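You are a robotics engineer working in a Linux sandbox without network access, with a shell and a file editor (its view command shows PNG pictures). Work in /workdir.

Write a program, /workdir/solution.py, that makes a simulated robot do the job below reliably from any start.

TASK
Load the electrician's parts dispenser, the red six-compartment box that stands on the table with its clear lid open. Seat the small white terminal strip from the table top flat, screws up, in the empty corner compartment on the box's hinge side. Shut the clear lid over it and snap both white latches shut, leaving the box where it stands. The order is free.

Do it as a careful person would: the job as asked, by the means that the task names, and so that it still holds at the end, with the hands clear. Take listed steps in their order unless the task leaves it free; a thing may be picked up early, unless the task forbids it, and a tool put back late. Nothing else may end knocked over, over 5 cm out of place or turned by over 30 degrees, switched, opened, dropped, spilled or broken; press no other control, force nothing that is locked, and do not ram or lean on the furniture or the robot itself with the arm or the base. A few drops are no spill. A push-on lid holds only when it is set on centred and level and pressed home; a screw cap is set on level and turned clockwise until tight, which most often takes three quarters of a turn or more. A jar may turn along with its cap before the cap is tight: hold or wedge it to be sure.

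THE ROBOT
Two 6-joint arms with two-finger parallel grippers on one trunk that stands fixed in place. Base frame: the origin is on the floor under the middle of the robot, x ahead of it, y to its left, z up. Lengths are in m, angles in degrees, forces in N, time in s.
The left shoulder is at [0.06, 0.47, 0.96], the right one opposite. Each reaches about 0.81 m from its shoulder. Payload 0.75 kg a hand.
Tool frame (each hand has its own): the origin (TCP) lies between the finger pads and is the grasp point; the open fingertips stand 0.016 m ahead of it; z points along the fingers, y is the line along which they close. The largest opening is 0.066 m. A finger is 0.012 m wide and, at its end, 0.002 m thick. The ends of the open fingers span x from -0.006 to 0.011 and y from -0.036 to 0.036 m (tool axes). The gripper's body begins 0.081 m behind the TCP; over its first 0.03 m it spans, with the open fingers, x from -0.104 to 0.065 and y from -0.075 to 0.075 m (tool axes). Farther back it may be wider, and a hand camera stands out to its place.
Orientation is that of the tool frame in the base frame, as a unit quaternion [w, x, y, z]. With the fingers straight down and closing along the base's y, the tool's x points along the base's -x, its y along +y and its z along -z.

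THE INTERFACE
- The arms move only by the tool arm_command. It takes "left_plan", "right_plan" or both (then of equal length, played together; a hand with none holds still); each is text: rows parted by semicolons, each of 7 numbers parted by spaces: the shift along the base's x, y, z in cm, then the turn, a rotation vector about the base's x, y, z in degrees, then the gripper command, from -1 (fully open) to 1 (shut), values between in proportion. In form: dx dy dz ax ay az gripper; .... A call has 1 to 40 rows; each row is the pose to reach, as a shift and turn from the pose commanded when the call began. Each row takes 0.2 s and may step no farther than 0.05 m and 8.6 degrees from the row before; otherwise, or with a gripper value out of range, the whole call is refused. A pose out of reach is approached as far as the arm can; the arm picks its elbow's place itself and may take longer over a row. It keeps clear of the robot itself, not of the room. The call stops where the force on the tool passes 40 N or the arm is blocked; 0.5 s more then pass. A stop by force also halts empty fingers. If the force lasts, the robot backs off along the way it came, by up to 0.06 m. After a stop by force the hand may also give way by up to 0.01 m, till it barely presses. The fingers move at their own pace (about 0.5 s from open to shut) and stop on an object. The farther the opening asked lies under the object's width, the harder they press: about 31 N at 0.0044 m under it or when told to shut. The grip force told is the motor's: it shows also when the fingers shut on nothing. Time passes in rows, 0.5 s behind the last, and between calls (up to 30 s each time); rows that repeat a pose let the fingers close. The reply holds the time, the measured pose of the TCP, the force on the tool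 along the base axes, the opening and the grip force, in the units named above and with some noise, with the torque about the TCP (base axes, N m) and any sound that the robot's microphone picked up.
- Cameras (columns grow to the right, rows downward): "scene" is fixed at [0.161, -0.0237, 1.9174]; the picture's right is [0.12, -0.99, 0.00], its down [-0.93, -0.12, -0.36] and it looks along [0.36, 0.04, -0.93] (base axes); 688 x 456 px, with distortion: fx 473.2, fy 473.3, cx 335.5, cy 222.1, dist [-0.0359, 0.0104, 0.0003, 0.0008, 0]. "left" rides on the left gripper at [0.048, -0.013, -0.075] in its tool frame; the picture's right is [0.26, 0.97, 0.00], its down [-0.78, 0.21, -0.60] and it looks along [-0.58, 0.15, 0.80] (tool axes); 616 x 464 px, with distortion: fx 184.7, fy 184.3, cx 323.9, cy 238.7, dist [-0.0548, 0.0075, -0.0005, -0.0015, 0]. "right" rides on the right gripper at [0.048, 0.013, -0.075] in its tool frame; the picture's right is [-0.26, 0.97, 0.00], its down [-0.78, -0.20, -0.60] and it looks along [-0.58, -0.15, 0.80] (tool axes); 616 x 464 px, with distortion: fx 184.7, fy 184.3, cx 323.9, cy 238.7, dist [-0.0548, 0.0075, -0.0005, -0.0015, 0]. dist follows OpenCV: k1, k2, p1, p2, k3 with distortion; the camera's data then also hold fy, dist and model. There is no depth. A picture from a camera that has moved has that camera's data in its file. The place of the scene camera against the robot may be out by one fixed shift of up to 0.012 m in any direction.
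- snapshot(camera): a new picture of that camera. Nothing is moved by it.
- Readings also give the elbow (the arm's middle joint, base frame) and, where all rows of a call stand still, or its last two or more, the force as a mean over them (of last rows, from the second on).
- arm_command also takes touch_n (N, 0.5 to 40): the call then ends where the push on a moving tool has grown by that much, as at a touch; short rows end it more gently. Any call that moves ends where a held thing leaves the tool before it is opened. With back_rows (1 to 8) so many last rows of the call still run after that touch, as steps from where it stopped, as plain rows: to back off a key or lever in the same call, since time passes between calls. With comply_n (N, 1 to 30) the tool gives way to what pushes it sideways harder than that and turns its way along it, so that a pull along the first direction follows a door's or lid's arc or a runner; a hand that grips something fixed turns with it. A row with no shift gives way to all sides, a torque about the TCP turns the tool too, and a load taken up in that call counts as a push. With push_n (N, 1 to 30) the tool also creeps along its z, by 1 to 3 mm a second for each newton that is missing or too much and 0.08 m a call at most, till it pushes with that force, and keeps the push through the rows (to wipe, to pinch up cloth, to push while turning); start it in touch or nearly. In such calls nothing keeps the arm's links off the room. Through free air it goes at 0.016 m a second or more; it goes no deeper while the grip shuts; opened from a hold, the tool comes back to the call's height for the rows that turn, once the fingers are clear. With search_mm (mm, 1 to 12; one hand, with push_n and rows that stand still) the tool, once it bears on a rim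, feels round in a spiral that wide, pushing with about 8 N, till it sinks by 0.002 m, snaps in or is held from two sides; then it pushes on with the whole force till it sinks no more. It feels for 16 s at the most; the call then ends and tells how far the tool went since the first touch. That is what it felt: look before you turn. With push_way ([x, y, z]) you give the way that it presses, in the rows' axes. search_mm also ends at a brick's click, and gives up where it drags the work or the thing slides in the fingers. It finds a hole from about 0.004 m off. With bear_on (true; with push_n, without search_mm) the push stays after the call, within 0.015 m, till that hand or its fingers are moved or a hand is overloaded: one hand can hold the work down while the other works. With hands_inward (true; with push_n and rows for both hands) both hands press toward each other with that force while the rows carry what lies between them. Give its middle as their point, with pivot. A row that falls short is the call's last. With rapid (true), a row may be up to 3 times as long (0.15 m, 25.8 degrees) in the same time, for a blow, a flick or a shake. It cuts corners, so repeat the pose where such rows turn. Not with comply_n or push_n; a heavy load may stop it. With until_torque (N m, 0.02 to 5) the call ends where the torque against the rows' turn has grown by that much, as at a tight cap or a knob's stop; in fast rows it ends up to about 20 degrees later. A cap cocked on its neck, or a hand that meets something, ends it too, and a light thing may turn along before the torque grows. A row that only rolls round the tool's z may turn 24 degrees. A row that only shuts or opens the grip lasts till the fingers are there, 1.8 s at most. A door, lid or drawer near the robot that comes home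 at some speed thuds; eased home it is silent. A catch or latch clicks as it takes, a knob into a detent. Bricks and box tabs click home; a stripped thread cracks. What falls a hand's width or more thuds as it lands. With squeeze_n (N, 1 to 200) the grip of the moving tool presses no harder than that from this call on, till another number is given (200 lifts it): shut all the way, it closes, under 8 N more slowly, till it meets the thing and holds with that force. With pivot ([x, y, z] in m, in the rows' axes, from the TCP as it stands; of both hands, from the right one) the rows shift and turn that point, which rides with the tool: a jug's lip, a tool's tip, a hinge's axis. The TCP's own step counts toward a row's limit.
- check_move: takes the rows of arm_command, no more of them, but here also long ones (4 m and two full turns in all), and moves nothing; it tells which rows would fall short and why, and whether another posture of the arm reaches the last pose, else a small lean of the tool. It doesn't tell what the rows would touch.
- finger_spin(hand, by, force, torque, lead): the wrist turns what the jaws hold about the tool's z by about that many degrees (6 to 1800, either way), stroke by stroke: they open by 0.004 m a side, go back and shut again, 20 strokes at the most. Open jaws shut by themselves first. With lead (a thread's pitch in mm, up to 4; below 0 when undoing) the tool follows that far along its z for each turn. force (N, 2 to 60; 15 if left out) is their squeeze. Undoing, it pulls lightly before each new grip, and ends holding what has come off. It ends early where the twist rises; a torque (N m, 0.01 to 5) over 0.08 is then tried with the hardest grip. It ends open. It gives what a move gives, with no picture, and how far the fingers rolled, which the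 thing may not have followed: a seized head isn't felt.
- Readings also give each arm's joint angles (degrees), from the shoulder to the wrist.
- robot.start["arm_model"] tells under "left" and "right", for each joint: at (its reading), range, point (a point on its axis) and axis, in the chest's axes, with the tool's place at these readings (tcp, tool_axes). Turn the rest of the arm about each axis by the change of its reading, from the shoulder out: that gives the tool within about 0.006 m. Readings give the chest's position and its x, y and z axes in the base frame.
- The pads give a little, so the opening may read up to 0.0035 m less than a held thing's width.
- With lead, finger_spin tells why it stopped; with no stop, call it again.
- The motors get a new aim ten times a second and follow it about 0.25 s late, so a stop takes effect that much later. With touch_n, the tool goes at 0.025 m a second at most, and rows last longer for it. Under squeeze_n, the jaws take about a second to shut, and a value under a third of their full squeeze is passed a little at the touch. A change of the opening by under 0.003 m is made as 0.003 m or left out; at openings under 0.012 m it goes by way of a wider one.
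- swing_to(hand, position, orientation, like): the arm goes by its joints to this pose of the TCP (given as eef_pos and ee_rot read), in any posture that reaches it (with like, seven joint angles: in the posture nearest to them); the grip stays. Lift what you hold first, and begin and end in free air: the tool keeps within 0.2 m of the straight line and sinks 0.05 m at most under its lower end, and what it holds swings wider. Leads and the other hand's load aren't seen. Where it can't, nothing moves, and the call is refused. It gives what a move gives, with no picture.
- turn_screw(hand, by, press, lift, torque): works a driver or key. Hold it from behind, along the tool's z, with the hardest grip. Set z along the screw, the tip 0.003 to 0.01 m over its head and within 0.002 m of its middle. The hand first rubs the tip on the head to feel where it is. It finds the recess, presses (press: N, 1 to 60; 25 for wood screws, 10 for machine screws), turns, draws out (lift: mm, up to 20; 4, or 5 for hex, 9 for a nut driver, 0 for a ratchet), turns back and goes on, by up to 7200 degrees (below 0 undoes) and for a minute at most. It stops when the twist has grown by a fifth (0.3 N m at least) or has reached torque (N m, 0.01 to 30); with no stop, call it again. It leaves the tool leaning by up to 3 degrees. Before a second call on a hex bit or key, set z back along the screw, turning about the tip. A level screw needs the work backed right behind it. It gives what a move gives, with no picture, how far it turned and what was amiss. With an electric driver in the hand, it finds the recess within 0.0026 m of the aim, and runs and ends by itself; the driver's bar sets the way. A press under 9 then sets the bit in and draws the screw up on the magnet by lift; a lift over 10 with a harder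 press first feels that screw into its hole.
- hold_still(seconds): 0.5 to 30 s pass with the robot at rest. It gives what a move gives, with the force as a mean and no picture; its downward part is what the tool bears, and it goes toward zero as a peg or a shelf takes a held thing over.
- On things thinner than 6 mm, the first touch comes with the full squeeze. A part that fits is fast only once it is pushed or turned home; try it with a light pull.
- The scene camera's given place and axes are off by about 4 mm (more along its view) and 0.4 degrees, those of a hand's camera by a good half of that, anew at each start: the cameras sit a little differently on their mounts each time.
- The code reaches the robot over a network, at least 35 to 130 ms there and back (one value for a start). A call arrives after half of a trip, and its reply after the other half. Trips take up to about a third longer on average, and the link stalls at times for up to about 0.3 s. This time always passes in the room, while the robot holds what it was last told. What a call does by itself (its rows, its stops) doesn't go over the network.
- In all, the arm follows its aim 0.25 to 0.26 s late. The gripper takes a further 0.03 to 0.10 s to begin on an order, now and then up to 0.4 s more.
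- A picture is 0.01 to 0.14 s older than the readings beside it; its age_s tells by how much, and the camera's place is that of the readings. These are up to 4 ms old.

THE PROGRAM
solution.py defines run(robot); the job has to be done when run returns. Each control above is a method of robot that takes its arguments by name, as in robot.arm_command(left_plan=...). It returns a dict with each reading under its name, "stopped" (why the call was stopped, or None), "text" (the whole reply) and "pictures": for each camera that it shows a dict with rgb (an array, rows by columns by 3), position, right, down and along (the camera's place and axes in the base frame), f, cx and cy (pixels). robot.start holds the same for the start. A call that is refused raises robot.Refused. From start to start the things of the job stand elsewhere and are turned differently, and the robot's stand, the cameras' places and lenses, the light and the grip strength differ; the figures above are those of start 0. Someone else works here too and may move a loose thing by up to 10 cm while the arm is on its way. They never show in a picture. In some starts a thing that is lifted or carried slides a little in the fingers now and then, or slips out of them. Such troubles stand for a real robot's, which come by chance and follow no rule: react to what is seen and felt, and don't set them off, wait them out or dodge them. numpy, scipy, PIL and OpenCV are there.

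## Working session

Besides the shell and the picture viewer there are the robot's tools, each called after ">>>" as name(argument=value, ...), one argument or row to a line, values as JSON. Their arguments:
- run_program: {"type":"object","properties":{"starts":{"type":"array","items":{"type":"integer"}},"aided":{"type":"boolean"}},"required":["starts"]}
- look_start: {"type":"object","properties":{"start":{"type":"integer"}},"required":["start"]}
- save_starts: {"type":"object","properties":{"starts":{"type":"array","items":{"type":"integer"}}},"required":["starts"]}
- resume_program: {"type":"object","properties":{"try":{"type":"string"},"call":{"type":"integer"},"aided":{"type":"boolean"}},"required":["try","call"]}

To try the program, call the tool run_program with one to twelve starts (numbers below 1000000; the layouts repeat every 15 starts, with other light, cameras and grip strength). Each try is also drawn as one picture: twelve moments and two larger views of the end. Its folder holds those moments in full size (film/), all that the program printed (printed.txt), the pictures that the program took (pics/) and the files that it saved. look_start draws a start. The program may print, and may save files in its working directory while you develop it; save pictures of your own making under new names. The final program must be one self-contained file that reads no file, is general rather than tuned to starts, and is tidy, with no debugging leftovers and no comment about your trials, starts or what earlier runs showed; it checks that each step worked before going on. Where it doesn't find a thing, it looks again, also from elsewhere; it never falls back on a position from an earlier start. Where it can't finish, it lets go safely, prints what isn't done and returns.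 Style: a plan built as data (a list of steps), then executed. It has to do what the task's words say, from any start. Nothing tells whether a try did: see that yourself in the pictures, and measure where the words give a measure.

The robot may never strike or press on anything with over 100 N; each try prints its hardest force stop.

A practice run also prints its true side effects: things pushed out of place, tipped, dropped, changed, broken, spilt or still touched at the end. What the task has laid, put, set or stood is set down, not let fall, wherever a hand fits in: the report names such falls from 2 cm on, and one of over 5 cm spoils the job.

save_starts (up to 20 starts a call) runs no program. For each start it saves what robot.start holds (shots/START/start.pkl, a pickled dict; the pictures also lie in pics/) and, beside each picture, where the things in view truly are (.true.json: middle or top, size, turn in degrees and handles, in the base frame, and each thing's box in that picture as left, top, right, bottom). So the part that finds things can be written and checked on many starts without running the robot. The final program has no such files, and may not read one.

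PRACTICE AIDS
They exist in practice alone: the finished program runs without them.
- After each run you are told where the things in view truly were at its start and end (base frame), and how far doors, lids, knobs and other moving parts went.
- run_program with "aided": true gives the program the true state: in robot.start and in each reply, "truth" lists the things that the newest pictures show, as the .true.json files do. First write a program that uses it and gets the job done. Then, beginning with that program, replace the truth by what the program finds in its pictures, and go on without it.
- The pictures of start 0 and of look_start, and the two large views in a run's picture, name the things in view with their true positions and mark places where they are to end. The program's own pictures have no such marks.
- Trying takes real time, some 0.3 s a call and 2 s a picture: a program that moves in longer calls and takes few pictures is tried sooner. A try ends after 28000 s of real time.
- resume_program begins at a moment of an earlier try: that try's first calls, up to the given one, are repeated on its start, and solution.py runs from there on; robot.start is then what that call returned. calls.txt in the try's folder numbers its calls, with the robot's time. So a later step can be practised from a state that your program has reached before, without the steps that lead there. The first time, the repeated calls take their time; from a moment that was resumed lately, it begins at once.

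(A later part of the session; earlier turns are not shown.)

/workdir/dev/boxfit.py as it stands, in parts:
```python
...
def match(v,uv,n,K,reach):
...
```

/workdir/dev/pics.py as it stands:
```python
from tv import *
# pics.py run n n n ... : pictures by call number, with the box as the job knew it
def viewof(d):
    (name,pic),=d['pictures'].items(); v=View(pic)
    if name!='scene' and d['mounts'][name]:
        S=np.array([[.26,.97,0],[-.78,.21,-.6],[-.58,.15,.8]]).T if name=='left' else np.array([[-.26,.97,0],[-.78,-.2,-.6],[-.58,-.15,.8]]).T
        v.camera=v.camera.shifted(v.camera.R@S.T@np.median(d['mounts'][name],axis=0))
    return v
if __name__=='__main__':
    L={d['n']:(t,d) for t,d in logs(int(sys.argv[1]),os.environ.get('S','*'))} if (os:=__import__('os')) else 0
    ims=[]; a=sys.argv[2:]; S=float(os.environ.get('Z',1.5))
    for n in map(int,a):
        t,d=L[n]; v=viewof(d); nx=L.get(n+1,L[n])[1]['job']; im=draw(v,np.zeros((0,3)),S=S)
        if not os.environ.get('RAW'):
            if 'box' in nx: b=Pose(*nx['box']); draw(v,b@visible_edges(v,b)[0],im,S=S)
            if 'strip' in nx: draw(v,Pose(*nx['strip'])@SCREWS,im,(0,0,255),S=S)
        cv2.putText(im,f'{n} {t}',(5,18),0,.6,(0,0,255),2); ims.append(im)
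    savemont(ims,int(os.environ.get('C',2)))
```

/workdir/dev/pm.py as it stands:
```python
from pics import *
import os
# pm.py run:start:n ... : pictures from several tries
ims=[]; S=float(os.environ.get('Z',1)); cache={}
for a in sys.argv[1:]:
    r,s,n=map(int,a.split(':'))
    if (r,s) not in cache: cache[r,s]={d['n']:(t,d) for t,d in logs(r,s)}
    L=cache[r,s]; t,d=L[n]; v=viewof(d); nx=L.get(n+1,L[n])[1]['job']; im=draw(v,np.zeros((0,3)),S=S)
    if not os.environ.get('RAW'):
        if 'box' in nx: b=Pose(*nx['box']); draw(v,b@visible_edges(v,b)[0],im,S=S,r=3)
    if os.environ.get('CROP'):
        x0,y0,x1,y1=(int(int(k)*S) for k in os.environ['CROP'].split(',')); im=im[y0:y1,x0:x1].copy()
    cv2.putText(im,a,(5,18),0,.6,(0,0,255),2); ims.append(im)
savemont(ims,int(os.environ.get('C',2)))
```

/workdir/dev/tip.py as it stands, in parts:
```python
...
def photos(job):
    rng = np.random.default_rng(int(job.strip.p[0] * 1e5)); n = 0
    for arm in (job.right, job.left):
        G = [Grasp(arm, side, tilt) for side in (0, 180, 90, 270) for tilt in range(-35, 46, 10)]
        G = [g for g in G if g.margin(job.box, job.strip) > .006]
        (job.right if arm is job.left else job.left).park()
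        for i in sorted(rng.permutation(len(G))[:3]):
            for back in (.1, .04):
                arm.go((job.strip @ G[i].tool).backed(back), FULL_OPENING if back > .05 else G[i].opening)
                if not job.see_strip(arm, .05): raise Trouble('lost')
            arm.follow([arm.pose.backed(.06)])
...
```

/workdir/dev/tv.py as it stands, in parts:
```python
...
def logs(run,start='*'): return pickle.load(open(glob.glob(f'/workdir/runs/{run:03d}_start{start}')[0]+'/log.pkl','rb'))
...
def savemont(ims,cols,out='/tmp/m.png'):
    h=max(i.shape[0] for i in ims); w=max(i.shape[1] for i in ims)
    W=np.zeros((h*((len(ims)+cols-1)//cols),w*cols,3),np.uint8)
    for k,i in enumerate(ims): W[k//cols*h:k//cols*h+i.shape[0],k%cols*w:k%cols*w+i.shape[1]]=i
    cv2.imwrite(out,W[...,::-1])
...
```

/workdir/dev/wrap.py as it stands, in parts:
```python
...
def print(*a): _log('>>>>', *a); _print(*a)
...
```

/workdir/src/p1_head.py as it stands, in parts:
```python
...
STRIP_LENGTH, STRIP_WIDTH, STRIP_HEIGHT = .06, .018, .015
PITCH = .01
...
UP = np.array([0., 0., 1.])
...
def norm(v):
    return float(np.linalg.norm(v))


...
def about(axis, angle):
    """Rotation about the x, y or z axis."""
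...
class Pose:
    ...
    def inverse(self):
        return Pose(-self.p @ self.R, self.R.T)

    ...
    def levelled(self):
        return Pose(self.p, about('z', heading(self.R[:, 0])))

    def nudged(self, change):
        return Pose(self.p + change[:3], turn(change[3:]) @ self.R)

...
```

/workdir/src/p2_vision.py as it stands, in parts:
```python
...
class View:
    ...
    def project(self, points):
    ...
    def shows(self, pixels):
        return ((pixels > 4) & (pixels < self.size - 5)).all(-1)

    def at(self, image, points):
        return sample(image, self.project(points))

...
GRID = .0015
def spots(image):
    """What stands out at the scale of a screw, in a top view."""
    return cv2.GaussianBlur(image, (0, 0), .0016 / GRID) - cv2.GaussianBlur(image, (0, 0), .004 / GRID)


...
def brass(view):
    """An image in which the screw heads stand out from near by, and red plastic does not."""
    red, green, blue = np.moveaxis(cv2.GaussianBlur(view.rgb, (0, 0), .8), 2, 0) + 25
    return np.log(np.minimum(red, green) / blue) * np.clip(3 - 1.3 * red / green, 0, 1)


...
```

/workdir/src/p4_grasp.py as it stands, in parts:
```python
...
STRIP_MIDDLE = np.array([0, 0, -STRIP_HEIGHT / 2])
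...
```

>>> run_program(
  starts=[133,136,139],
  aided=true,
)

```text
start 133: the program ran to its end; ended at 717 s after 396 calls; force stops 0; side effects: none; picture: runs/031_start133/film.png
truly, at the start (base frame, m): terminal strip middle [0.569, -0.049, 0.887], turned 56.0 degrees; empty corner of the wiring compartment box top [0.566, 0.059, 0.888], turned -90.0 degrees; wiring compartment box lid middle [0.62, 0.124, 0.995], turned to 91.9 degrees (shut 0.0, open 92.0); wiring compartment box left latch middle [0.448, 0.185, 0.928], turned to 45.5 degrees (shut 0.0, open 80.0); wiring compartment box right latch middle [0.449, 0.061, 0.928], turned to 45.3 degrees (shut 0.0, open 80.0); voltage pen switch middle [0.448, 0.322, 0.903], slid to 0.0 (shut 0.0, open 0.01); voltage pen middle [0.46, 0.281, 0.889], turned -74.0 degrees; cartridge fuse middle [0.498, 0.126, 0.899], turned -87.0 degrees; wiring compartment box middle [0.533, 0.124, 0.908], turned -90.0 degrees; wire connector middle [0.503, 0.055, 0.9], turned -97.0 degrees; cartridge fuse middle [0.567, 0.186, 0.892], turned -88.0 degrees; wire connector middle [0.567, 0.12, 0.893], turned -86.0 degrees
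truly, at the end (base frame, m): terminal strip middle [0.425, -0.089, 0.887], turned -160.0 degrees; empty corner of the wiring compartment box top [0.566, 0.059, 0.888], turned -90.0 degrees; wiring compartment box lid middle [0.62, 0.124, 0.995], turned to 91.9 degrees (shut 0.0, open 92.0); wiring compartment box left latch middle [0.448, 0.185, 0.928], turned to 45.5 degrees (shut 0.0, open 80.0); wiring compartment box right latch middle [0.449, 0.061, 0.928], turned to 45.3 degrees (shut 0.0, open 80.0); voltage pen switch middle [0.448, 0.322, 0.903], slid to 0.0 (shut 0.0, open 0.01); voltage pen middle [0.46, 0.281, 0.889], turned -74.0 degrees; cartridge fuse middle [0.498, 0.126, 0.899], turned -87.0 degrees; wiring compartment box middle [0.533, 0.124, 0.908], turned -90.0 degrees; wire connector middle [0.503, 0.055, 0.9], turned -97.0 degrees; cartridge fuse middle [0.567, 0.186, 0.892], turned -88.0 degrees; wire connector middle [0.567, 0.12, 0.893], turned -86.0 degrees
truly, parts that move: wiring compartment box lid turns from 0 (shut) to 92 (open) degrees: 91.9 at the start, 91.9 to 91.9 on the way, 91.9 at the end; wiring compartment box left latch turns from 0 (shut) to 80 (open) degrees: 45.5 at the start, 45.5 to 45.5 on the way, 45.5 at the end; wiring compartment box right latch turns from 0 (shut) to 80 (open) degrees: 45.3 at the start, 45.3 to 45.3 on the way, 45.3 at the end; voltage pen switch slides from 0 (shut) to 10 (open) mm: 0 at the start, 0 to 0 on the way, 0 at the end; cabinet lift pawl turns from 0 (shut) to 40 (open) degrees: 0 at the start, 0 to 0 on the way, 0 at the end; pipe bender lever turns from 0 (shut) to 100 (open) degrees: 0 at the start, 0 to 0 on the way, 0 at the end; cross-line laser switch slides from 0 (shut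) to 24 (open) mm: 0 at the start, 0 to 0 on the way, 0 at the end; socket parts drawer slides from 0 (shut) to 372 (open) mm: 0 at the start, 0 to 0 on the way, 0 at the end
Could not tip: the strip has moved.
Done: the strip is seated, the lid is shut and both latches have clicked.

start 136: the program ran to its end; ended at 468 s after 270 calls; force stops 0; side effects: none; picture: runs/031_start136/film.png
truly, at the start (base frame, m): terminal strip middle [0.451, -0.051, 0.887], turned -106.0 degrees; empty corner of the wiring compartment box top [0.616, 0.109, 0.888], turned -90.0 degrees; wiring compartment box lid middle [0.67, 0.174, 0.995], turned to 91.9 degrees (shut 0.0, open 92.0); wiring compartment box left latch middle [0.498, 0.235, 0.928], turned to 45.5 degrees (shut 0.0, open 80.0); wiring compartment box right latch middle [0.499, 0.111, 0.928], turned to 45.3 degrees (shut 0.0, open 80.0); voltage pen switch middle [0.498, 0.372, 0.903], slid to 0.0 (shut 0.0, open 0.01); voltage pen middle [0.51, 0.331, 0.889], turned -74.0 degrees; cartridge fuse middle [0.548, 0.176, 0.899], turned -87.0 degrees; wire connector middle [0.553, 0.105, 0.9], turned -97.0 degrees; wiring compartment box middle [0.583, 0.174, 0.908], turned -90.0 degrees
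truly, at the end (base frame, m): 
truly, parts that move: wiring compartment box lid turns from 0 (shut) to 92 (open) degrees: 91.9 at the start, 91.9 to 91.9 on the way, 91.9 at the end; wiring compartment box left latch turns from 0 (shut) to 80 (open) degrees: 45.5 at the start, 45.5 to 45.5 on the way, 45.5 at the end; wiring compartment box right latch turns from 0 (shut) to 80 (open) degrees: 45.3 at the start, 45.3 to 45.3 on the way, 45.3 at the end; voltage pen switch slides from 0 (shut) to 10 (open) mm: 0 at the start, 0 to 0 on the way, 0 at the end; cross-line laser switch slides from 0 (shut) to 24 (open) mm: 0 at the start, 0 to 0 on the way, 0 at the end; socket parts drawer slides from 0 (shut) to 372 (open) mm: 0 at the start, 0 to 0 on the way, 0 at the end
Could not tip: the strip has moved.
Traceback (most recent call last):
  File "solution.py", line 1435, in run
    try: _run(Proxy(robot))
         ~~~~^^^^^^^^^^^^^^
  File "solution.py", line 1366, in run
    if step.done(job) or attempt(job, step.goal, step.action):
                         ~~~~~~~^^^^^^^^^^^^^^^^^^^^^^^^^^^^^
  File "solution.py", line 1354, in attempt
    action(job)
    ~~~~~~^^^^^
  File "solution.py", line 1489, in tip
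    assert not STATE['roll']
           ^^^^^^^^^^^^^^^^^
AssertionError

start 139: the program ran to its end; ended at 568 s after 329 calls; force stops 0; side effects: none; picture: runs/031_start139/film.png
truly, at the start (base frame, m): terminal strip middle [0.538, -0.114, 0.887], turned 38.0 degrees; empty corner of the wiring compartment box top [0.566, 0.059, 0.888], turned -90.0 degrees; wiring compartment box lid middle [0.62, 0.124, 0.995], turned to 91.9 degrees (shut 0.0, open 92.0); wiring compartment box left latch middle [0.448, 0.185, 0.928], turned to 45.5 degrees (shut 0.0, open 80.0); wiring compartment box right latch middle [0.449, 0.061, 0.928], turned to 45.3 degrees (shut 0.0, open 80.0); cartridge fuse middle [0.498, 0.126, 0.899], turned -87.0 degrees; wire connector middle [0.503, 0.055, 0.9], turned -97.0 degrees; voltage pen middle [0.46, 0.281, 0.889], turned -74.0 degrees; wiring compartment box middle [0.533, 0.124, 0.908], turned -90.0 degrees; wire connector middle [0.567, 0.12, 0.893], turned -86.0 degrees; cartridge fuse middle [0.567, 0.186, 0.892], turned -88.0 degrees
truly, at the end (base frame, m): terminal strip middle [0.443, -0.03, 0.889], turned 75.0 degrees; empty corner of the wiring compartment box top [0.566, 0.059, 0.888], turned -90.0 degrees; wiring compartment box lid middle [0.62, 0.124, 0.995], turned to 91.9 degrees (shut 0.0, open 92.0); wiring compartment box left latch middle [0.448, 0.185, 0.928], turned to 45.5 degrees (shut 0.0, open 80.0); wiring compartment box right latch middle [0.449, 0.061, 0.928], turned to 45.3 degrees (shut 0.0, open 80.0); cartridge fuse middle [0.498, 0.126, 0.899], turned -87.0 degrees; voltage pen switch middle [0.448, 0.322, 0.903], slid to 0.0 (shut 0.0, open 0.01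); wire connector middle [0.503, 0.055, 0.9], turned -97.0 degrees; voltage pen middle [0.46, 0.281, 0.889], turned -74.0 degrees; wiring compartment box middle [0.533, 0.124, 0.908], turned -90.0 degrees; wire connector middle [0.567, 0.12, 0.893], turned -86.0 degrees; cartridge fuse middle [0.567, 0.186, 0.892], turned -88.0 degrees
truly, parts that move: wiring compartment box lid turns from 0 (shut) to 92 (open) degrees: 91.9 at the start, 91.9 to 91.9 on the way, 91.9 at the end; wiring compartment box left latch turns from 0 (shut) to 80 (open) degrees: 45.5 at the start, 45.5 to 45.5 on the way, 45.5 at the end; wiring compartment box right latch turns from 0 (shut) to 80 (open) degrees: 45.3 at the start, 45.3 to 45.3 on the way, 45.3 at the end; pipe bender lever turns from 0 (shut) to 100 (open) degrees: 0 at the start, 0 to 0 on the way, 0 at the end; cross-line laser switch slides from 0 (shut) to 24 (open) mm: 0 at the start, 0 to 0 on the way, 0 at the end; socket parts drawer slides from 0 (shut) to 372 (open) mm: 0 at the start, 0 to 0 on the way, 0 at the end; voltage pen switch slides from 0 (shut) to 10 (open) mm: 0 at the start, 0 to 0 on the way, 0 at the end
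Could not tip: the strip is not in the fingers.
Could not tip: the strip has moved.
Traceback (most recent call last):
  File "solution.py", line 1435, in run
    try: _run(Proxy(robot))
         ~~~~^^^^^^^^^^^^^^
  File "solution.py", line 1366, in run
    if step.done(job) or attempt(job, step.goal, step.action):
                         ~~~~~~~^^^^^^^^^^^^^^^^^^^^^^^^^^^^^
  File "solution.py", line 1354, in attempt
    action(job)
    ~~~~~~^^^^^
  File "solution.py", line 1489, in tip
    assert not STATE['roll']
           ^^^^^^^^^^^^^^^^^
AssertionError
```

```bash
cd /workdir/runs; for s in 133 136 139; do echo == $s; grep -E "known|>>>>|thud" 031_start$s/trace.txt | cut -c1-150 | tail -45; done
```

```text
== 133
      known 90 0.6 [ 0.   0.   2.4  0.   0.  -0.2]
      known 90 0.71 [ 3.1  4.5  2.4  0.   0.  -0.2]
      known 90 0.67 [ 1.1 -2.8 -0.4  0.   0.   1. ]
      known 90 0.7 [-6.9 -3.   0.4  0.   0.  -1.8]
      known 90 0.69 [-1.4 -0.5  5.6  0.   0.   0. ]
      known 90 0.65 [ 5.3 -1.1 -8.   0.   0.   0. ]
      known 90 0.58 [0.  0.  3.6 0.  0.  0. ]
      known 90 0.57 [ 1.4  0.5  0.   0.   0.  -0.5]
      known 90 0.71 [-2.8  1.  -2.   0.   0.   1.3]
      known 90 0.78 [ 2.7 -9.1 -4.   0.   0.  -1.5]
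      known 90 0.77 [ 1.4 -0.5 -1.2  0.   0.  -0.5]
      known 90 0.72 [1.9 0.9 1.6 0.  0.  0.2]
      known 90 0.69 [0. 0. 2. 0. 0. 1.]
      known 90 0.61 [ 1.9  0.9 -2.   0.   0.  -1.7]
      known 180 0.64 [-4.   3.6  5.2  0.   0.  -5. ]
      known 180 0.8 [  6.  -17.  -12.    0.    0.   -0.3]
      known 180 0.67 [ 7.3  1.8 -2.   0.   0.  -0.5]
      known 180 0.76 [-15.2  12.3  10.    0.    0.    2. ]
      known 180 0.75 [ 2.3 -2.5 -2.8  0.   0.   0.3]
      known 180 0.75 [-0.2  6.2  5.6  0.   0.  -0.7]
      known 180 0.72 [ 2.2 -2.5 -2.   0.   0.  -0.5]
      known 180 0.79 [-1.   2.8 -8.   0.   0.   2.3]
      known 180 0.67 [ 0.4 -1.4 -0.8  0.   0.   0.5]
      known 180 0.72 [-4.1 -2.4  1.2  0.   0.  -1.3]
      known 180 0.72 [ 0.8 -2.9 -1.2  0.   0.   1. ]
      known 180 0.72 [ 3.8  2.8 -0.4  0.   0.  -1.5]
      known 180 0.66 [-2.3  2.5  4.4  0.   0.   0.3]
      known 180 0.75 [ 0.   0.   8.   0.   0.  -0.7]
      known 180 0.76 [ 0.   0.   0.   0.   0.  -0.3]
      known 180 0.75 [ 1.8 -1.1 -2.8  0.   0.  -0.5]
      known 180 0.68 [ 1.8 -1.1  1.2  0.   0.   0.5]
      known 180 0.64 [ 0.   0.  -2.8  0.   0.  -0.3]
      known 90 0.73 [-0.6 -1.3 -2.   0.   0.   1.7]
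      known 90 0.71 [-2.5  9.3  5.2  0.   0.  -0.5]
      known 90 0.72 [-2.  -0.8  4.4  0.   0.   0.2]
      known 90 0.73 [ 3.3  0.2 -4.   0.   0.   0. ]
      known 90 0.61 [ 1.4 -0.6  1.2  0.   0.   0. ]
      known 90 0.46 [ 2.   0.8 -0.8  0.   0.   0. ]
      known 90 0.68 [-2.4  2.4  3.6  0.   0.   1.3]
      known 90 0.69 [ 2.1 -8.5 -8.8  0.   0.  -1.7]
      known 90 0.71 [ 3.3  0.4 -2.4  0.   0.   0.5]
      known 90 0.62 [ 0.   0.   3.6  0.   0.  -0.5]
      known 90 0.64 [ 1.9  0.9 -0.8  0.   0.  -0.5]
      known 90 0.54 [0.  0.  3.6 0.  0.  0. ]
>>>> Done: the strip is seated, the lid is shut and both latches have clicked.
== 136
      known 90 0.47 [-2.3  2.4  2.   0.   0.  -5. ]
      known 90 0.63 [ 9.8 -6.4 -8.   0.   0.  -0.8]
      known 90 0.6 [ 2.   3.7 -2.8  0.   0.   0. ]
      known 90 0.67 [-10.3   3.2  11.6   0.    0.    1.8]
      known 90 0.69 [ 1.   1.9 -3.2  0.   0.  -0.5]
      known 90 0.6 [-2.4  2.4  1.6  0.   0.   0.2]
      known 90 0.62 [ 1.4  0.5 -4.   0.   0.   0. ]
      known 90 0.72 [ 3.4  4.2 -7.2  0.   0.  -1.3]
      known 90 0.66 [-3.5 -4.2 -1.2  0.   0.   0. ]
      known 90 0.69 [-1.9  1.  -2.   0.   0.  -0.7]
      known 90 0.67 [-2.1 -3.7  0.   0.   0.  -0.5]
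      known 90 0.7 [ 2.7  7.   4.4  0.   0.  -2.2]
      known 90 0.51 [-2.1 -3.5  0.4  0.   0.  -2. ]
      known 90 0.67 [ 5.4 -7.8  4.4  0.   0.   6.3]
      known 90 0.65 [ 0.   0.  -2.4  0.   0.   0. ]
      known 90 0.65 [1.  1.9 4.4 0.  0.  0. ]
      known 90 0.62 [ 2.9  0.9 -2.8  0.   0.   0. ]
      known 90 0.54 [0.  0.  2.8 0.  0.  0. ]
      known 90 0.63 [-4.2 -3.5  0.8  0.   0.   0. ]
      known 90 0.74 [ 5.9 -6.4 -1.6  0.   0.  -0.8]
      known 90 0.74 [ 0.   0.   0.8  0.   0.  -0.5]
      known 90 0.74 [ 0.9  2.9 -0.8  0.   0.  -0.5]
      known 90 0.67 [ 1.9  1.  -4.   0.   0.   0.2]
      known 90 0.63 [-1.4  0.5  4.8  0.   0.   0.7]
      known 180 0.69 [-4.2  3.4  0.4  0.   0.  -4.5]
      known 180 0.86 [ 3.7 -6.7 -4.4  0.   0.   0.3]
      known 180 0.78 [ 2.4  2.4 -1.2  0.   0.  -0.5]
      known 180 0.82 [-6.3  4.   0.4  0.   0.   1. ]
      known 180 0.82 [ 3.3 -0.5  2.   0.   0.   0.2]
      known 180 0.76 [-2.9  3.8  5.2  0.   0.  -0.5]
      known 180 0.74 [ 1.5  0.5 -3.6  0.   0.   0.2]
      known 180 0.87 [ 4.3  1.4 -8.8  0.   0.  -0.5]
      known 180 0.76 [-3.8 -2.8  0.   0.   0.  -0.5]
      known 180 0.81 [-1.8  1.  -1.6  0.   0.  -0.7]
      known 180 0.77 [-2.  -3.7 -0.8  0.   0.   0.5]
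      known 180 0.81 [ 8.2  4.1  2.   0.   0.  -0.8]
      known 180 0.74 [-2.5 -2.3  0.4  0.   0.  -1.7]
      known 180 0.8 [-3.3  0.4  9.2  0.   0.   4.7]
      known 180 0.79 [ 0.5 -1.4  2.4  0.   0.  -0.2]
      known 180 0.79 [ 1.4  0.5 -1.2  0.   0.  -0.5]
      known 180 0.78 [ 0.   0.  -1.2  0.   0.   0.3]
      known 180 0.76 [ 4.2 10.9  0.   0.   0.   1.8]
>>>> Could not tip: the strip has moved.
>>>> Traceback (most recent call last):
== 139
>>>> Could not tip: the strip is not in the fingers.
      known 90 0.41 [7.2 2.3 6.4 0.  0.  4.8]
      known 90 0.67 [-7.8 11.7  8.4  0.   0.  -3.3]
      known 90 0.64 [-6.  -1.6  0.   0.   0.   0. ]
      known 90 0.66 [ 8.   1.1 -1.6  0.   0.  -1.2]
      known 90 0.65 [-2.6 -1.4 -4.4  0.   0.   0.5]
      known 90 0.62 [-6.9  6.5  9.2  0.   0.   2.2]
      known 90 0.64 [-0.5 -2.1 -5.2  0.   0.   0. ]
      known 90 0.66 [ 9.4 -2.1  0.8  0.   0.  -2. ]
      known 90 0.66 [-1.3 -0.7  0.8  0.   0.   0. ]
      known 90 0.64 [ 0.7 -1.3 -6.   0.   0.   0. ]
      known 90 0.64 [-4.7 -0.8  2.8  0.   0.  -0.5]
      known 90 0.46 [-1.3 -0.7 -0.8  0.   0.   0. ]
      known 90 0.59 [ 7.4  4.2 -0.4  0.   0.  -0.5]
      known 90 0.72 [-7.7  7.6  4.   0.   0.   1.5]
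      known 90 0.71 [ 1.8  1.1 -4.4  0.   0.  -0.5]
      known 90 0.65 [-4.  -3.6  2.8  0.   0.   2.3]
      known 90 0.59 [ 0.   0.  -5.6  0.   0.  -0.8]
      known 90 0.59 [-0.3 -1.5  2.   0.   0.   0.7]
      known 180 0.59 [8.2 6.8 2.4 0.  0.  3.2]
      known 180 0.73 [-21.1  12.5  11.2   0.    0.    1.8]
      known 180 0.7 [ 0.8 -1.3 -3.6  0.   0.   0.3]
      known 180 0.81 [ 18.8 -10.7  -6.8   0.    0.   -4.5]
      known 180 0.77 [-6.  -1.4 -5.6  0.   0.  -0.5]
      known 180 0.71 [ 3.4  0.  -2.4  0.   0.   0.2]
      known 180 0.72 [-2.7 -1.4  2.   0.   0.  -0.5]
      known 180 0.8 [4.  2.  0.8 0.  0.  0.8]
      known 180 0.8 [0.  0.  0.8 0.  0.  0.5]
      known 180 0.78 [-3.3 -0.1 -2.   0.   0.  -0.2]
      known 180 0.71 [-1.3 -0.7  1.2  0.   0.  -0.3]
      known 180 0.7 [-0.6 -2.   2.8  0.   0.   0.3]
      known 90 0.74 [ 8.9  5.5  2.   0.   0.  -1.7]
      known 90 0.6 [ 6.1 -6.2 -1.6  0.   0.   0. ]
      known 90 0.59 [0. 0. 0. 0. 0. 0.]
      known 90 0.48 [-3.3 -0.7 -2.   0.   0.   0.5]
      known 90 0.5 [-1.8 -1.1  2.   0.   0.  -0.5]
      known 90 0.59 [-7.5 66.  10.4  0.   0.  10.5]
>>>> Could not tip: the strip has moved.
>>>> Traceback (most recent call last):
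```

```bash
cd /workdir/runs; grep -n "not in the fingers" -B14 031_start139/trace.txt | cut -c1-260; echo; grep -n "strip has moved" -B14 031_start136/trace.txt | cut -c1-260; echo;  grep -n "strip has moved" -B10 031_start133/trace.txt | cut -c1-260
```

```text
123-      track_strip (([-2.1,1.6,1.8,-0.,2.1,0.4]),np.int64(12),'inbox',([-99.8,-166.2,-49.9])) 2.1s
124-69 shift_strip>take>take>follow r 113.6 [ 0.3875 -0.0114  0.9441] w 0.0658 0.2 Fz 6.5   
125-         miss [-1.1  0.4 -1.1  0.1 -0.1 -0.2] q [ 66.  38.  63. -37.  74. -91.]
126-      track_box (([-1.9,-2.5,-1.5,0.2,-0.,0.2]),([241,129]),([1.7,3.6,4.2])) 0.6s
127-      track_strip (([-1.4,-2.7,-2.3,0.7,-0.3,0.2]),np.int64(12),'inbox',([-99.8,-166.2,-50.])) 0.4s
128-71 shift_strip>take>take>follow r 115.9 [ 0.4024 -0.0172  0.924 ] w 0.0658 0.1 Fz 6.2   
129-         miss [ 0.9  0.4  1.3 -0.1  0.1 -0.2] q [ 64.  38.  65. -37.  70. -90.]
130-      track_box (([-1.2,-1.2,-0.8,-0.1,-0.,-0.1]),([185,111]),([1.6,3.6,4.1])) 0.4s
131-      track_strip (([-1.2,-1.4,-0.7,0.,0.5,0.]),np.int64(12),'inbox',([-99.7,-166.4,-50.2])) 0.4s
132-73 shift_strip>take>take>follow r 118.1 [ 0.4148 -0.0174  0.9123] w 0.066 0.0 Fz 16.4    | box [0.536 0.123 0.929] [0.  5.9 0. ] ang 91.9,45.5,45.3 strip [ 0.438 -0.041  0.887] inbox [ -93. -164.  -52.] y74.0 t1
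133-         miss [-0.2  4.2 10.4  0.3 -1.2  0.6] q [ 63.  40.  66. -39.  67. -90.]
134-      track_box (([-0.7,-0.9,-0.7,-0.2,-0.,-0.1]),([128,117]),([1.4,3.6,4.])) 0.5s
135-      track_strip (([4.7,0.4,-0.1,-0.3,-1.1,0.8]),np.int64(12),'inbox',([-93.7,-165.5,-49.9])) 0.6s
136-75 shift_strip>take>take>grip r 121.2 [ 0.4173 -0.0192  0.9072] w 0.0 25.6 Fz 13.3    | box [0.536 0.123 0.929] [0.  5.9 0. ] ang 91.9,45.5,45.3 strip [ 0.45  -0.04   0.887] inbox [ -81. -163.  -50.] y74.0 t0
137:>>>> Could not tip: the strip is not in the fingers.

417-      track_box None 0.0s
418-      known 180 0.79 [ 0.5 -1.4  2.4  0.   0.  -0.2]
419-249 shift_strip>take>take>follow r 439.6 [ 0.4606 -0.0874  0.9391] w 0.066 0.1 Fz 5.4   
420-         miss [-1.2 -0.7 -1.8 -0.3  0.6  0.6] q [32. 37. 65. 36. 74. 93.]
421-      track_box None 0.0s
422-      known 180 0.79 [ 1.4  0.5 -1.2  0.   0.  -0.5]
423-251 shift_strip>take>take>follow r 441.6 [ 0.4561 -0.0732  0.9179] w 0.066 0.0 Fz 6.5   
424-         miss [-2.2 -0.5 -1.3  0.   0.2  0.3] q [34. 38. 67. 36. 69. 93.]
425-      track_box None 0.0s
426-      known 180 0.78 [ 0.   0.  -1.2  0.   0.   0.3]
427-253 shift_strip>take>take>follow r 444.0 [ 0.4564 -0.0582  0.905 ] w 0.066 0.0 Fz 2.8    | box [0.586 0.173 0.929] [0.  5.9 0. ] ang 91.9,45.5,45.3 strip [ 0.452 -0.035  0.888] inbox [-129. -208.  -54.] y-160.0 t179
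428-         miss [ 2.6  0.9  7.5  0.7 -0.5 -0.1] q [35. 40. 66. 37. 67. 93.]
429-      track_box None 0.0s
430-      known 180 0.76 [ 4.2 10.9  0.   0.   0.   1.8]
431:>>>> Could not tip: the strip has moved.

123-      track_strip (([-1.3,-10.5,-8.2,1.6,3.,-1.1]),np.int64(12),'inbox',([-106.6,-157.7,-50.2])) 2.1s
124-      staging_move ('right',270,35,([0.,0.0111,0.0034]),([0.4269,-0.052,0.884]),24) 0.0s
125-73 shift_strip>hover>go>follow r 127.0 [ 0.3616 -0.029   0.9771] w 0.0657 0.0 Fz 2.6   
126-         miss [-1.4  0.3 -1.3  0.3  0.3  0.1] q [ 67.  32.  64. -31.  80. -92.]
127-      track_box (([0.7,-0.,0.5,0.,0.1,-0.]),([312,105]),([0.6,7.8,-2.9])) 0.6s
128-      track_strip (([1.1,-0.,-0.6,1.2,0.6,0.4]),np.int64(12),'inbox',([-106.1,-157.5,-51.4])) 2.1s
129-75 shift_strip>take>take>follow r 131.7 [ 0.3895 -0.0369  0.9371] w 0.0657 0.1 Fz 6.3    | box [0.536 0.123 0.929] [0.  5.9 0. ] ang 91.9,45.5,45.3 strip [ 0.424 -0.038  0.888] inbox [-107. -161.  -52.] y77.0 t0
130-         miss [-0.4  0.4  1.2  0.1 -0.1 -0.5] q [ 63.  34.  69. -32.  72. -92.]
131-      track_box (([3.1,0.2,1.4,0.3,-0.2,-0.]),([251,126]),([0.9,7.6,-2.9])) 0.4s
132-      track_strip (([-12.7,-26.4,0.8,-2.5,-1.5,-1.7]),np.int64(12),'inbox',([-120.4,-185.5,-52.2])) 0.5s
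133:>>>> Could not tip: the strip has moved.
```

```bash
cd /workdir/dev; cat > t45.py <<'EOF'
from pics import *
# data set of strip pictures with known roll: (name, picture view, guess, roll, reach, truth)
D=[]
for r,s in ((30,132),(31,133),(31,136),(31,139)):
    T=None; L=logs(r,s)
    for k,(t,d) in enumerate(L):
        for x in d.get('truth') or []:
            if x['name']=='terminal strip': T=x
        if not d.get('pictures'): continue
        scene='scene' in d['pictures']
        if not ('see_strip' in t or scene) or 'strip' not in d['job']: continue
        roll=d['state'][0] if 'state' in d else 0
        if abs(roll-T['tilt'])>20: print('skip',r,s,d['n'],roll,T['tilt']); continue
        after=L[k+1][1]['job'].get('strip') if k+1<len(L) else None
        D.append(dict(name=f"{r}:{s}:{d['n']}",d={k:d[k] for k in ('pictures','mounts')},guess=d['job']['strip'],after=after,roll=roll,near='take' in t,scene=scene,T=T,t=t))
pickle.dump(D,open('/tmp/fallen.pkl','wb')); print(len(D),[sum(x['roll']==r for x in D) for r in (0,90,180)])
ims=[]
for x in [x for x in D if x['roll']==180][::2]:
    v=viewof(x['d']); T=x['T']; c=np.array(x['after'][0])-[0,0,.007]; p=v.project(c); r=int(v.focal[0]*.05/norm(v.camera.p-c))
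    im=cv2.getRectSubPix(np.clip(v.rgb,0,255).astype(np.uint8),(2*r,2*r),(float(p[0]),float(p[1])))
    im=cv2.resize(im,(200,200),interpolation=cv2.INTER_CUBIC); cv2.putText(im,x['name'][3:],(3,14),0,.45,(0,0,255),1); ims.append(im)
savemont(ims,7)
EOF
python3 t45.py
```

```text
skip 30 132 85 0 90
skip 31 136 259 0 179
skip 31 136 270 0 179
skip 31 139 318 0 90
skip 31 139 329 0 90
265 [105, 109, 51]
```

```bash
cd /workdir/dev; cp /tmp/m.png /tmp/m180.png; RAW=1 Z=1.3 C=2 CROP=120,130,520,400 python3 pm.py 31:139:72 31:139:74 31:136:252 31:136:254
```

```text
(no output)
```

View /tmp/m.png

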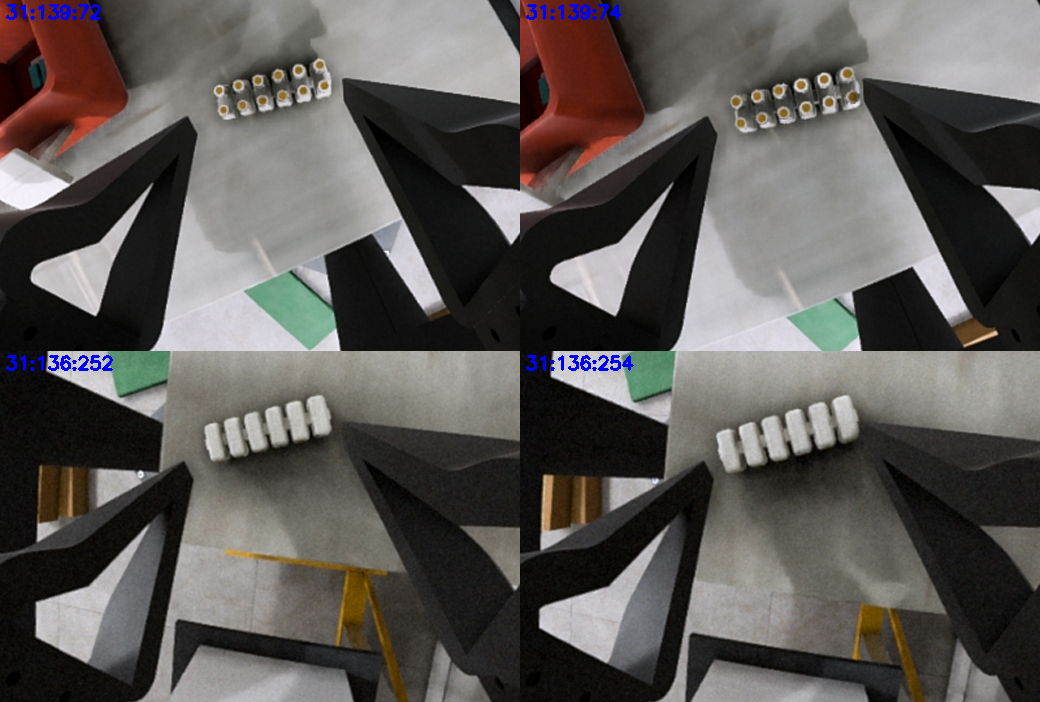

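View /tmp/m180.png

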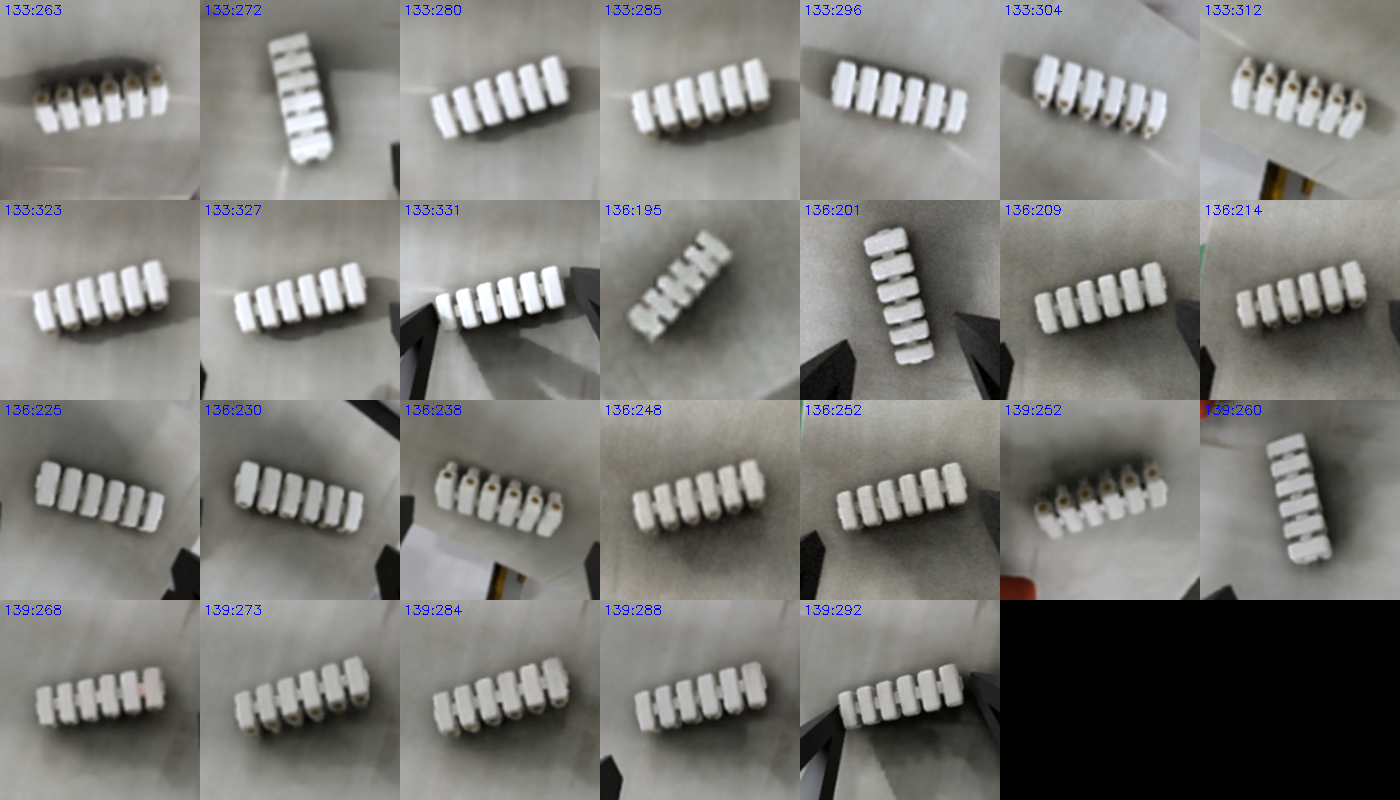

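```bash
cd /workdir/dev; cat > t46.py <<'EOF'
from pics import *
import os
from multiprocessing import Pool
D=[x for x in pickle.load(open('/tmp/fallen.pkl','rb')) if not x['scene']]
WB=float(os.environ.get('WB',1)); GB=float(os.environ.get('GB',1)); SH=float(os.environ.get('SH',.025)); GW=float(os.environ.get('GW',1))
def body_pattern(eye, roll):
    x, y = np.meshgrid(np.arange(-73, 74) * GRID / 3, np.arange(-46, 47) * GRID / 3)
    top, depths = np.stack([x, y, 0 * x], -1)[:, :, None], np.arange(-.0025, STRIP_HEIGHT, .001)
    middle = (STRIP_WIDTH if roll % 180 else STRIP_HEIGHT) / 2 - STRIP_HEIGHT
    points = (top + (top - eye) / eye[2] * depths[:, None] - middle * UP) @ about('x', -roll) + STRIP_MIDDLE
    x, y, z = abs(points[..., 0] % PITCH - PITCH / 2), abs(points[..., 1]), points[..., 2]
    tower = np.hypot(x, y - PITCH / 2)
    solid = (abs(points - STRIP_MIDDLE) < np.array([STRIP_LENGTH, STRIP_WIDTH, STRIP_HEIGHT]) / 2).all(-1)
    solid &= ((x < .0037) | (y < .002)) & (z < -.006) | (tower < .003)
    metal = solid & ((np.hypot(x, z + .0105) < .002) & (y > .007) | (tower < .002) & (z > -.002))
    shades = np.stack([(solid & ~metal) * np.exp(-depths / SH), WB*metal], -1)
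    shades = np.take_along_axis(shades, solid.argmax(-1)[..., None, None], 2)[:, :, 0]
    return cv2.resize(shades, None, fx=1 / 3, fy=1 / 3, interpolation=cv2.INTER_AREA)
def match2(view, image, plane, reach, heights, yaws, pattern):
    half, pattern, matches = int((reach + .035) / GRID), spots(pattern), []
    pattern = (pattern / norm(pattern)).astype(np.float32)
    span = np.arange(-half, half + 1) * GRID
    for height in heights:
        pixels = view.project(plane @ np.stack(np.meshgrid(span, span, [height]), -1)[:, :, 0])
        top = cv2.remap(image, pixels.astype(np.float32), None, cv2.INTER_LINEAR)
        top = (np.tanh(10 * spots(top)) * view.shows(pixels)[...,None]).astype(np.float32)
        for yaw in yaws:
            turned = cv2.warpAffine(top, cv2.getRotationMatrix2D((half, half), yaw, 1), top.shape[:2])
            energy = (cv2.blur((turned * turned).sum(2), pattern.shape[1::-1]) + .01) * pattern[...,0].size
            like=sum(cv2.filter2D(turned[...,k], -1, pattern[...,k]) for k in (0,1))
            _, score, _, (i, j) = cv2.minMaxLoc(like / np.sqrt(energy))
            matches.append((score, plane @ Pose(R=about('z', yaw)) @ Pose([span[i], span[j], height])))
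    return sorted(matches, key=lambda match: -match[0])
def one(x):
    view=viewof(x['d']); ref=Pose(*x['after']).levelled(); rng=np.random.default_rng(int(x['name'].split(':')[2]))
    guess=ref.nudged(rng.normal(size=6)*[.004,.004,.004,0,0,2])
    image=np.dstack([GW*np.log(view.blue+25),GB*brass(view)]).astype(np.float32); heights=np.arange(-.024,.025,.008); fits=[]
    for roll, flip in ((0, 0), (90, 0), (90, 180), (180, 0)):
        strip = guess @ Pose(R=about('z', flip))
        for share in (.7, .25, .1):
            pattern = body_pattern(strip.inverse() @ view.camera.p, roll)
            score, strip = match2(view, image, strip, .035 * share, share * heights, share * np.arange(-10, 11, 5), pattern)[0]
        fits.append((score,strip))
    eye=ref.inverse()@view.camera.p
    return [f[0] for f in fits], {0:0,90:1,180:3}[x['roll']], np.degrees(np.arctan2(eye[1],eye[2])), norm(eye), [ref.inverse()@f[1].p for f in fits]
if __name__=='__main__':
    cv2.setNumThreads(1); t=time.time(); D=D[::int(os.environ.get('N',2))]
    with Pool(2) as p: R=p.map(one,D)
    C=np.zeros((4,4),int); M=[]
    for x,(s,k,a,d,o) in zip(D,R):
        C[k,np.argmax(s)]+=1; m=s[k]-max(np.delete(s,k)); M.append(m)
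        if m<float(os.environ.get('M',0.02)): print(x['name'],k,np.round(s,2),'angle',round(a),'dist',round(d*1e3),(o[k]*1e3).round(1))
    print(C,np.percentile(M,[5,25,50]).round(3),'score',np.percentile([s[k] for s,k,*_ in R],[0,5,50]).round(2),time.time()-t)
EOF
OMP_NUM_THREADS=1 python3 t46.py
```

```text
30:132:19 0 [0.43 0.24 0.23 0.43] angle 6 dist 190 [-0.9 -0.7 -1.1]
30:132:27 0 [0.29 0.23 0.35 0.3 ] angle 10 dist 97 [ 0.2 11.   4.7]
30:132:44 0 [0.37 0.32 0.33 0.38] angle 23 dist 191 [ 0.6 -1.1  1.3]
30:132:48 0 [0.3  0.3  0.27 0.38] angle 29 dist 141 [ 0.5 -0.9 -0. ]
30:132:52 0 [0.35 0.36 0.35 0.38] angle 21 dist 100 [-0.3 -0.7  1.7]
30:132:66 0 [0.37 0.31 0.37 0.42] angle 22 dist 195 [ 0.4 -0.2  2.4]
30:132:74 0 [0.43 0.39 0.36 0.46] angle 11 dist 98 [ 0.3 -0.4  0.9]
30:132:112 1 [0.36 0.55 0.22 0.54] angle 8 dist 136 [-1.1  0.2  1.3]
30:132:131 1 [0.34 0.5  0.38 0.56] angle 47 dist 133 [ 0.2 -1.6 -1.2]
30:132:149 1 [0.32 0.59 0.35 0.59] angle 27 dist 129 [-0.2 -0.6 -0.9]
30:132:164 1 [0.34 0.5  0.21 0.49] angle 9 dist 119 [ 1.4 -1.1 -2.6]
31:133:23 0 [0.45 0.51 0.49 0.69] angle -8 dist 186 [-1.   0.3  7.4]
31:133:28 0 [0.44 0.53 0.53 0.68] angle -8 dist 190 [-4.  -0.2  7.9]
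31:133:36 0 [0.47 0.35 0.31 0.7 ] angle 1 dist 193 [-3.6  1.4  4.9]
31:133:47 0 [0.44 0.51 0.51 0.67] angle -9 dist 191 [0.2 0.8 3.6]
31:133:51 0 [0.44 0.46 0.48 0.63] angle -10 dist 140 [ 1.1  0.4 -0.9]
31:133:55 0 [0.38 0.44 0.48 0.57] angle -11 dist 91 [10.5  0.7 -0.4]
31:133:72 0 [0.47 0.34 0.61 0.67] angle 22 dist 196 [0.2 0.8 3.5]
31:133:76 0 [0.4  0.31 0.52 0.55] angle 12 dist 139 [ 0.  -0.3  0.3]
31:133:99 0 [0.39 0.21 0.45 0.5 ] angle -3 dist 127 [-0.2  0.7  1.4]
31:133:107 0 [0.41 0.28 0.43 0.36] angle -7 dist 131 [ 0.6  1.1 -1. ]
31:133:115 0 [0.44 0.47 0.52 0.59] angle 8 dist 131 [ 1.  -0.  -0.1]
31:133:126 0 [0.5  0.32 0.52 0.4 ] angle 57 dist 131 [0.6 1.4 0.9]
31:133:134 0 [0.53 0.33 0.57 0.54] angle 18 dist 130 [-0.5  0.4  1.7]
31:133:139 0 [0.49 0.2  0.51 0.48] angle 27 dist 132 [0.7 0.3 1.7]
31:133:149 0 [0.51 0.42 0.67 0.7 ] angle 21 dist 184 [0.3 1.1 4.7]
31:133:153 0 [0.45 0.32 0.54 0.5 ] angle 13 dist 115 [ 0.4 -0.6 -1. ]
31:133:163 1 [0.26 0.36 0.38 0.46] angle 52 dist 178 [-10.4 -11.   -8.2]
31:133:241 1 [0.42 0.65 0.48 0.66] angle -3 dist 185 [-0.7  0.1 -2.2]
31:133:248 1 [0.45 0.71 0.46 0.73] angle -23 dist 190 [-0.5  0.7 -1.7]
31:133:352 1 [0.41 0.68 0.47 0.68] angle -3 dist 179 [-0.6  0.9 -2.6]
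31:133:370 1 [0.41 0.61 0.51 0.64] angle -5 dist 184 [ 0.4 -0.2  1.7]
31:133:377 1 [0.35 0.63 0.39 0.69] angle 23 dist 189 [-0.7  2.4  5. ]
31:133:392 0 [0.36 0.5  0.32 0.37] angle -51 dist 190 [9.9 2.1 1.6]
31:136:21 0 [0.43 0.29 0.42 0.52] angle -9 dist 127 [-1.3  0.6 -0.7]
31:136:29 0 [0.45 0.29 0.35 0.47] angle -6 dist 126 [-0.3  0.1  2.1]
31:136:37 0 [0.49 0.17 0.52 0.57] angle 16 dist 128 [ 0.8 -1.  -1.7]
31:136:48 0 [0.45 0.27 0.44 0.35] angle 58 dist 129 [0.5 4.7 3.6]
31:136:56 0 [0.43 0.36 0.49 0.64] angle 8 dist 132 [ 0.2 -0.9 -0.4]
31:136:64 0 [0.49 0.3  0.55 0.61] angle 18 dist 131 [0.2 0.3 2.7]
31:136:75 0 [0.49 0.37 0.62 0.65] angle 22 dist 184 [0.2 0.2 2.4]
31:136:79 0 [0.49 0.37 0.51 0.52] angle 15 dist 115 [-0.5 -0.3  0.8]
31:136:91 1 [0.31 0.44 0.42 0.53] angle 49 dist 189 [0.2 0.4 0.4]
31:136:114 1 [0.3  0.62 0.26 0.6 ] angle 17 dist 133 [-0.  -0.4 -0.4]
31:136:149 1 [0.5  0.64 0.53 0.63] angle -4 dist 191 [ 1.3 -0.5  3.5]
31:136:167 1 [0.48 0.61 0.52 0.61] angle -4 dist 181 [-1.5  0.4 -3. ]
31:136:174 1 [0.44 0.7  0.45 0.74] angle -22 dist 186 [-0.2  1.  -1.5]
31:139:19 0 [0.41 0.5  0.54 0.62] angle 9 dist 188 [-0.1 -0.1  0.5]
31:139:24 0 [0.53 0.45 0.56 0.64] angle 8 dist 195 [-14.4   0.8   4.5]
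31:139:29 0 [0.49 0.44 0.54 0.64] angle 7 dist 191 [-16.1   1.3   9.3]
31:139:40 0 [0.55 0.44 0.56 0.65] angle 7 dist 191 [-0.3 -0.4  1.4]
31:139:44 0 [0.54 0.4  0.51 0.56] angle 7 dist 138 [ 0.2 -0.4  0.5]
31:139:48 0 [0.39 0.48 0.39 0.54] angle 13 dist 93 [12.8 -1.5 -3.6]
31:139:66 0 [0.49 0.33 0.58 0.62] angle 20 dist 184 [0.1 1.8 6.8]
31:139:70 0 [0.52 0.32 0.56 0.53] angle 18 dist 141 [ 0.4 -0.5  0.4]
31:139:74 0 [0.42 0.41 0.41 0.39] angle 11 dist 105 [11.5 -0.9 -2.3]
31:139:99 0 [0.42 0.42 0.43 0.52] angle -8 dist 125 [-1.7  0.7 -4.6]
31:139:107 0 [0.41 0.43 0.51 0.62] angle 14 dist 134 [-11.6   1.7   8.2]
31:139:115 0 [0.38 0.38 0.32 0.43] angle -5 dist 126 [ 1.   0.  -1.3]
31:139:126 0 [0.43 0.33 0.41 0.5 ] angle -3 dist 130 [ 0.5 -0.1  2.5]
31:139:142 0 [0.5  0.34 0.53 0.56] angle 11 dist 125 [0.  0.2 1.9]
31:139:153 0 [0.51 0.34 0.59 0.59] angle 24 dist 187 [0.1 0.7 4.2]
31:139:173 1 [0.35 0.41 0.36 0.45] angle 52 dist 181 [-0.3 -3.6 -2.7]
31:139:311 1 [0.37 0.48 0.5  0.59] angle -7 dist 114 [-0.3 -0.7 -1.4]
[[ 6  1  7 37]
 [ 0 40  0 12]
 [ 0  0  0  0]
 [ 0  0  0 24]] [-0.207 -0.072  0.017] score [0.29 0.37 0.58] 301.5356960296631
```

```bash
cd /workdir/dev; cat > t47.py <<'EOF'
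from t46 import *
N={x['name']:x for x in D}; ims=[]
for n in sys.argv[1:]:
    x=N[n]; view=viewof(x['d']); ref=Pose(*x['after']).levelled()
    X,Y=np.meshgrid(np.arange(-24,25)*GRID,np.arange(-15,16)*GRID); P=ref@np.stack([X,Y,0*X],-1)
    pat=body_pattern(ref.inverse()@view.camera.p,x['roll']); up=lambda a:cv2.resize(a.astype(np.float32),None,fx=4.5,fy=4.5,interpolation=cv2.INTER_CUBIC)
    g=lambda a:np.dstack([np.clip(128+127*up(a),0,255).astype(np.uint8)]*3)
    X3,Y3=np.meshgrid(np.arange(-110,110)*GRID/4.5,np.arange(-70,70)*GRID/4.5)
    rgb=cv2.remap(view.rgb,view.project(ref@np.stack([X3,Y3,0*X3],-1)).astype(np.float32),None,cv2.INTER_CUBIC)
    ims+=[np.clip(rgb,0,255).astype(np.uint8),g(pat[...,0]-pat[...,1]),g(np.tanh(10*spots(view.at(np.log(view.blue+25),P)))),g(3*spots(pat[...,0])),g(np.tanh(10*spots(view.at(brass(view),P)))),g(3*spots(pat[...,1]))]
savemont(ims,6)
EOF
python3 t47.py 31:133:47 31:139:40 31:136:37 31:133:241 31:136:91 31:136:174 31:133:263 31:139:284
```

```text
(no output)
```

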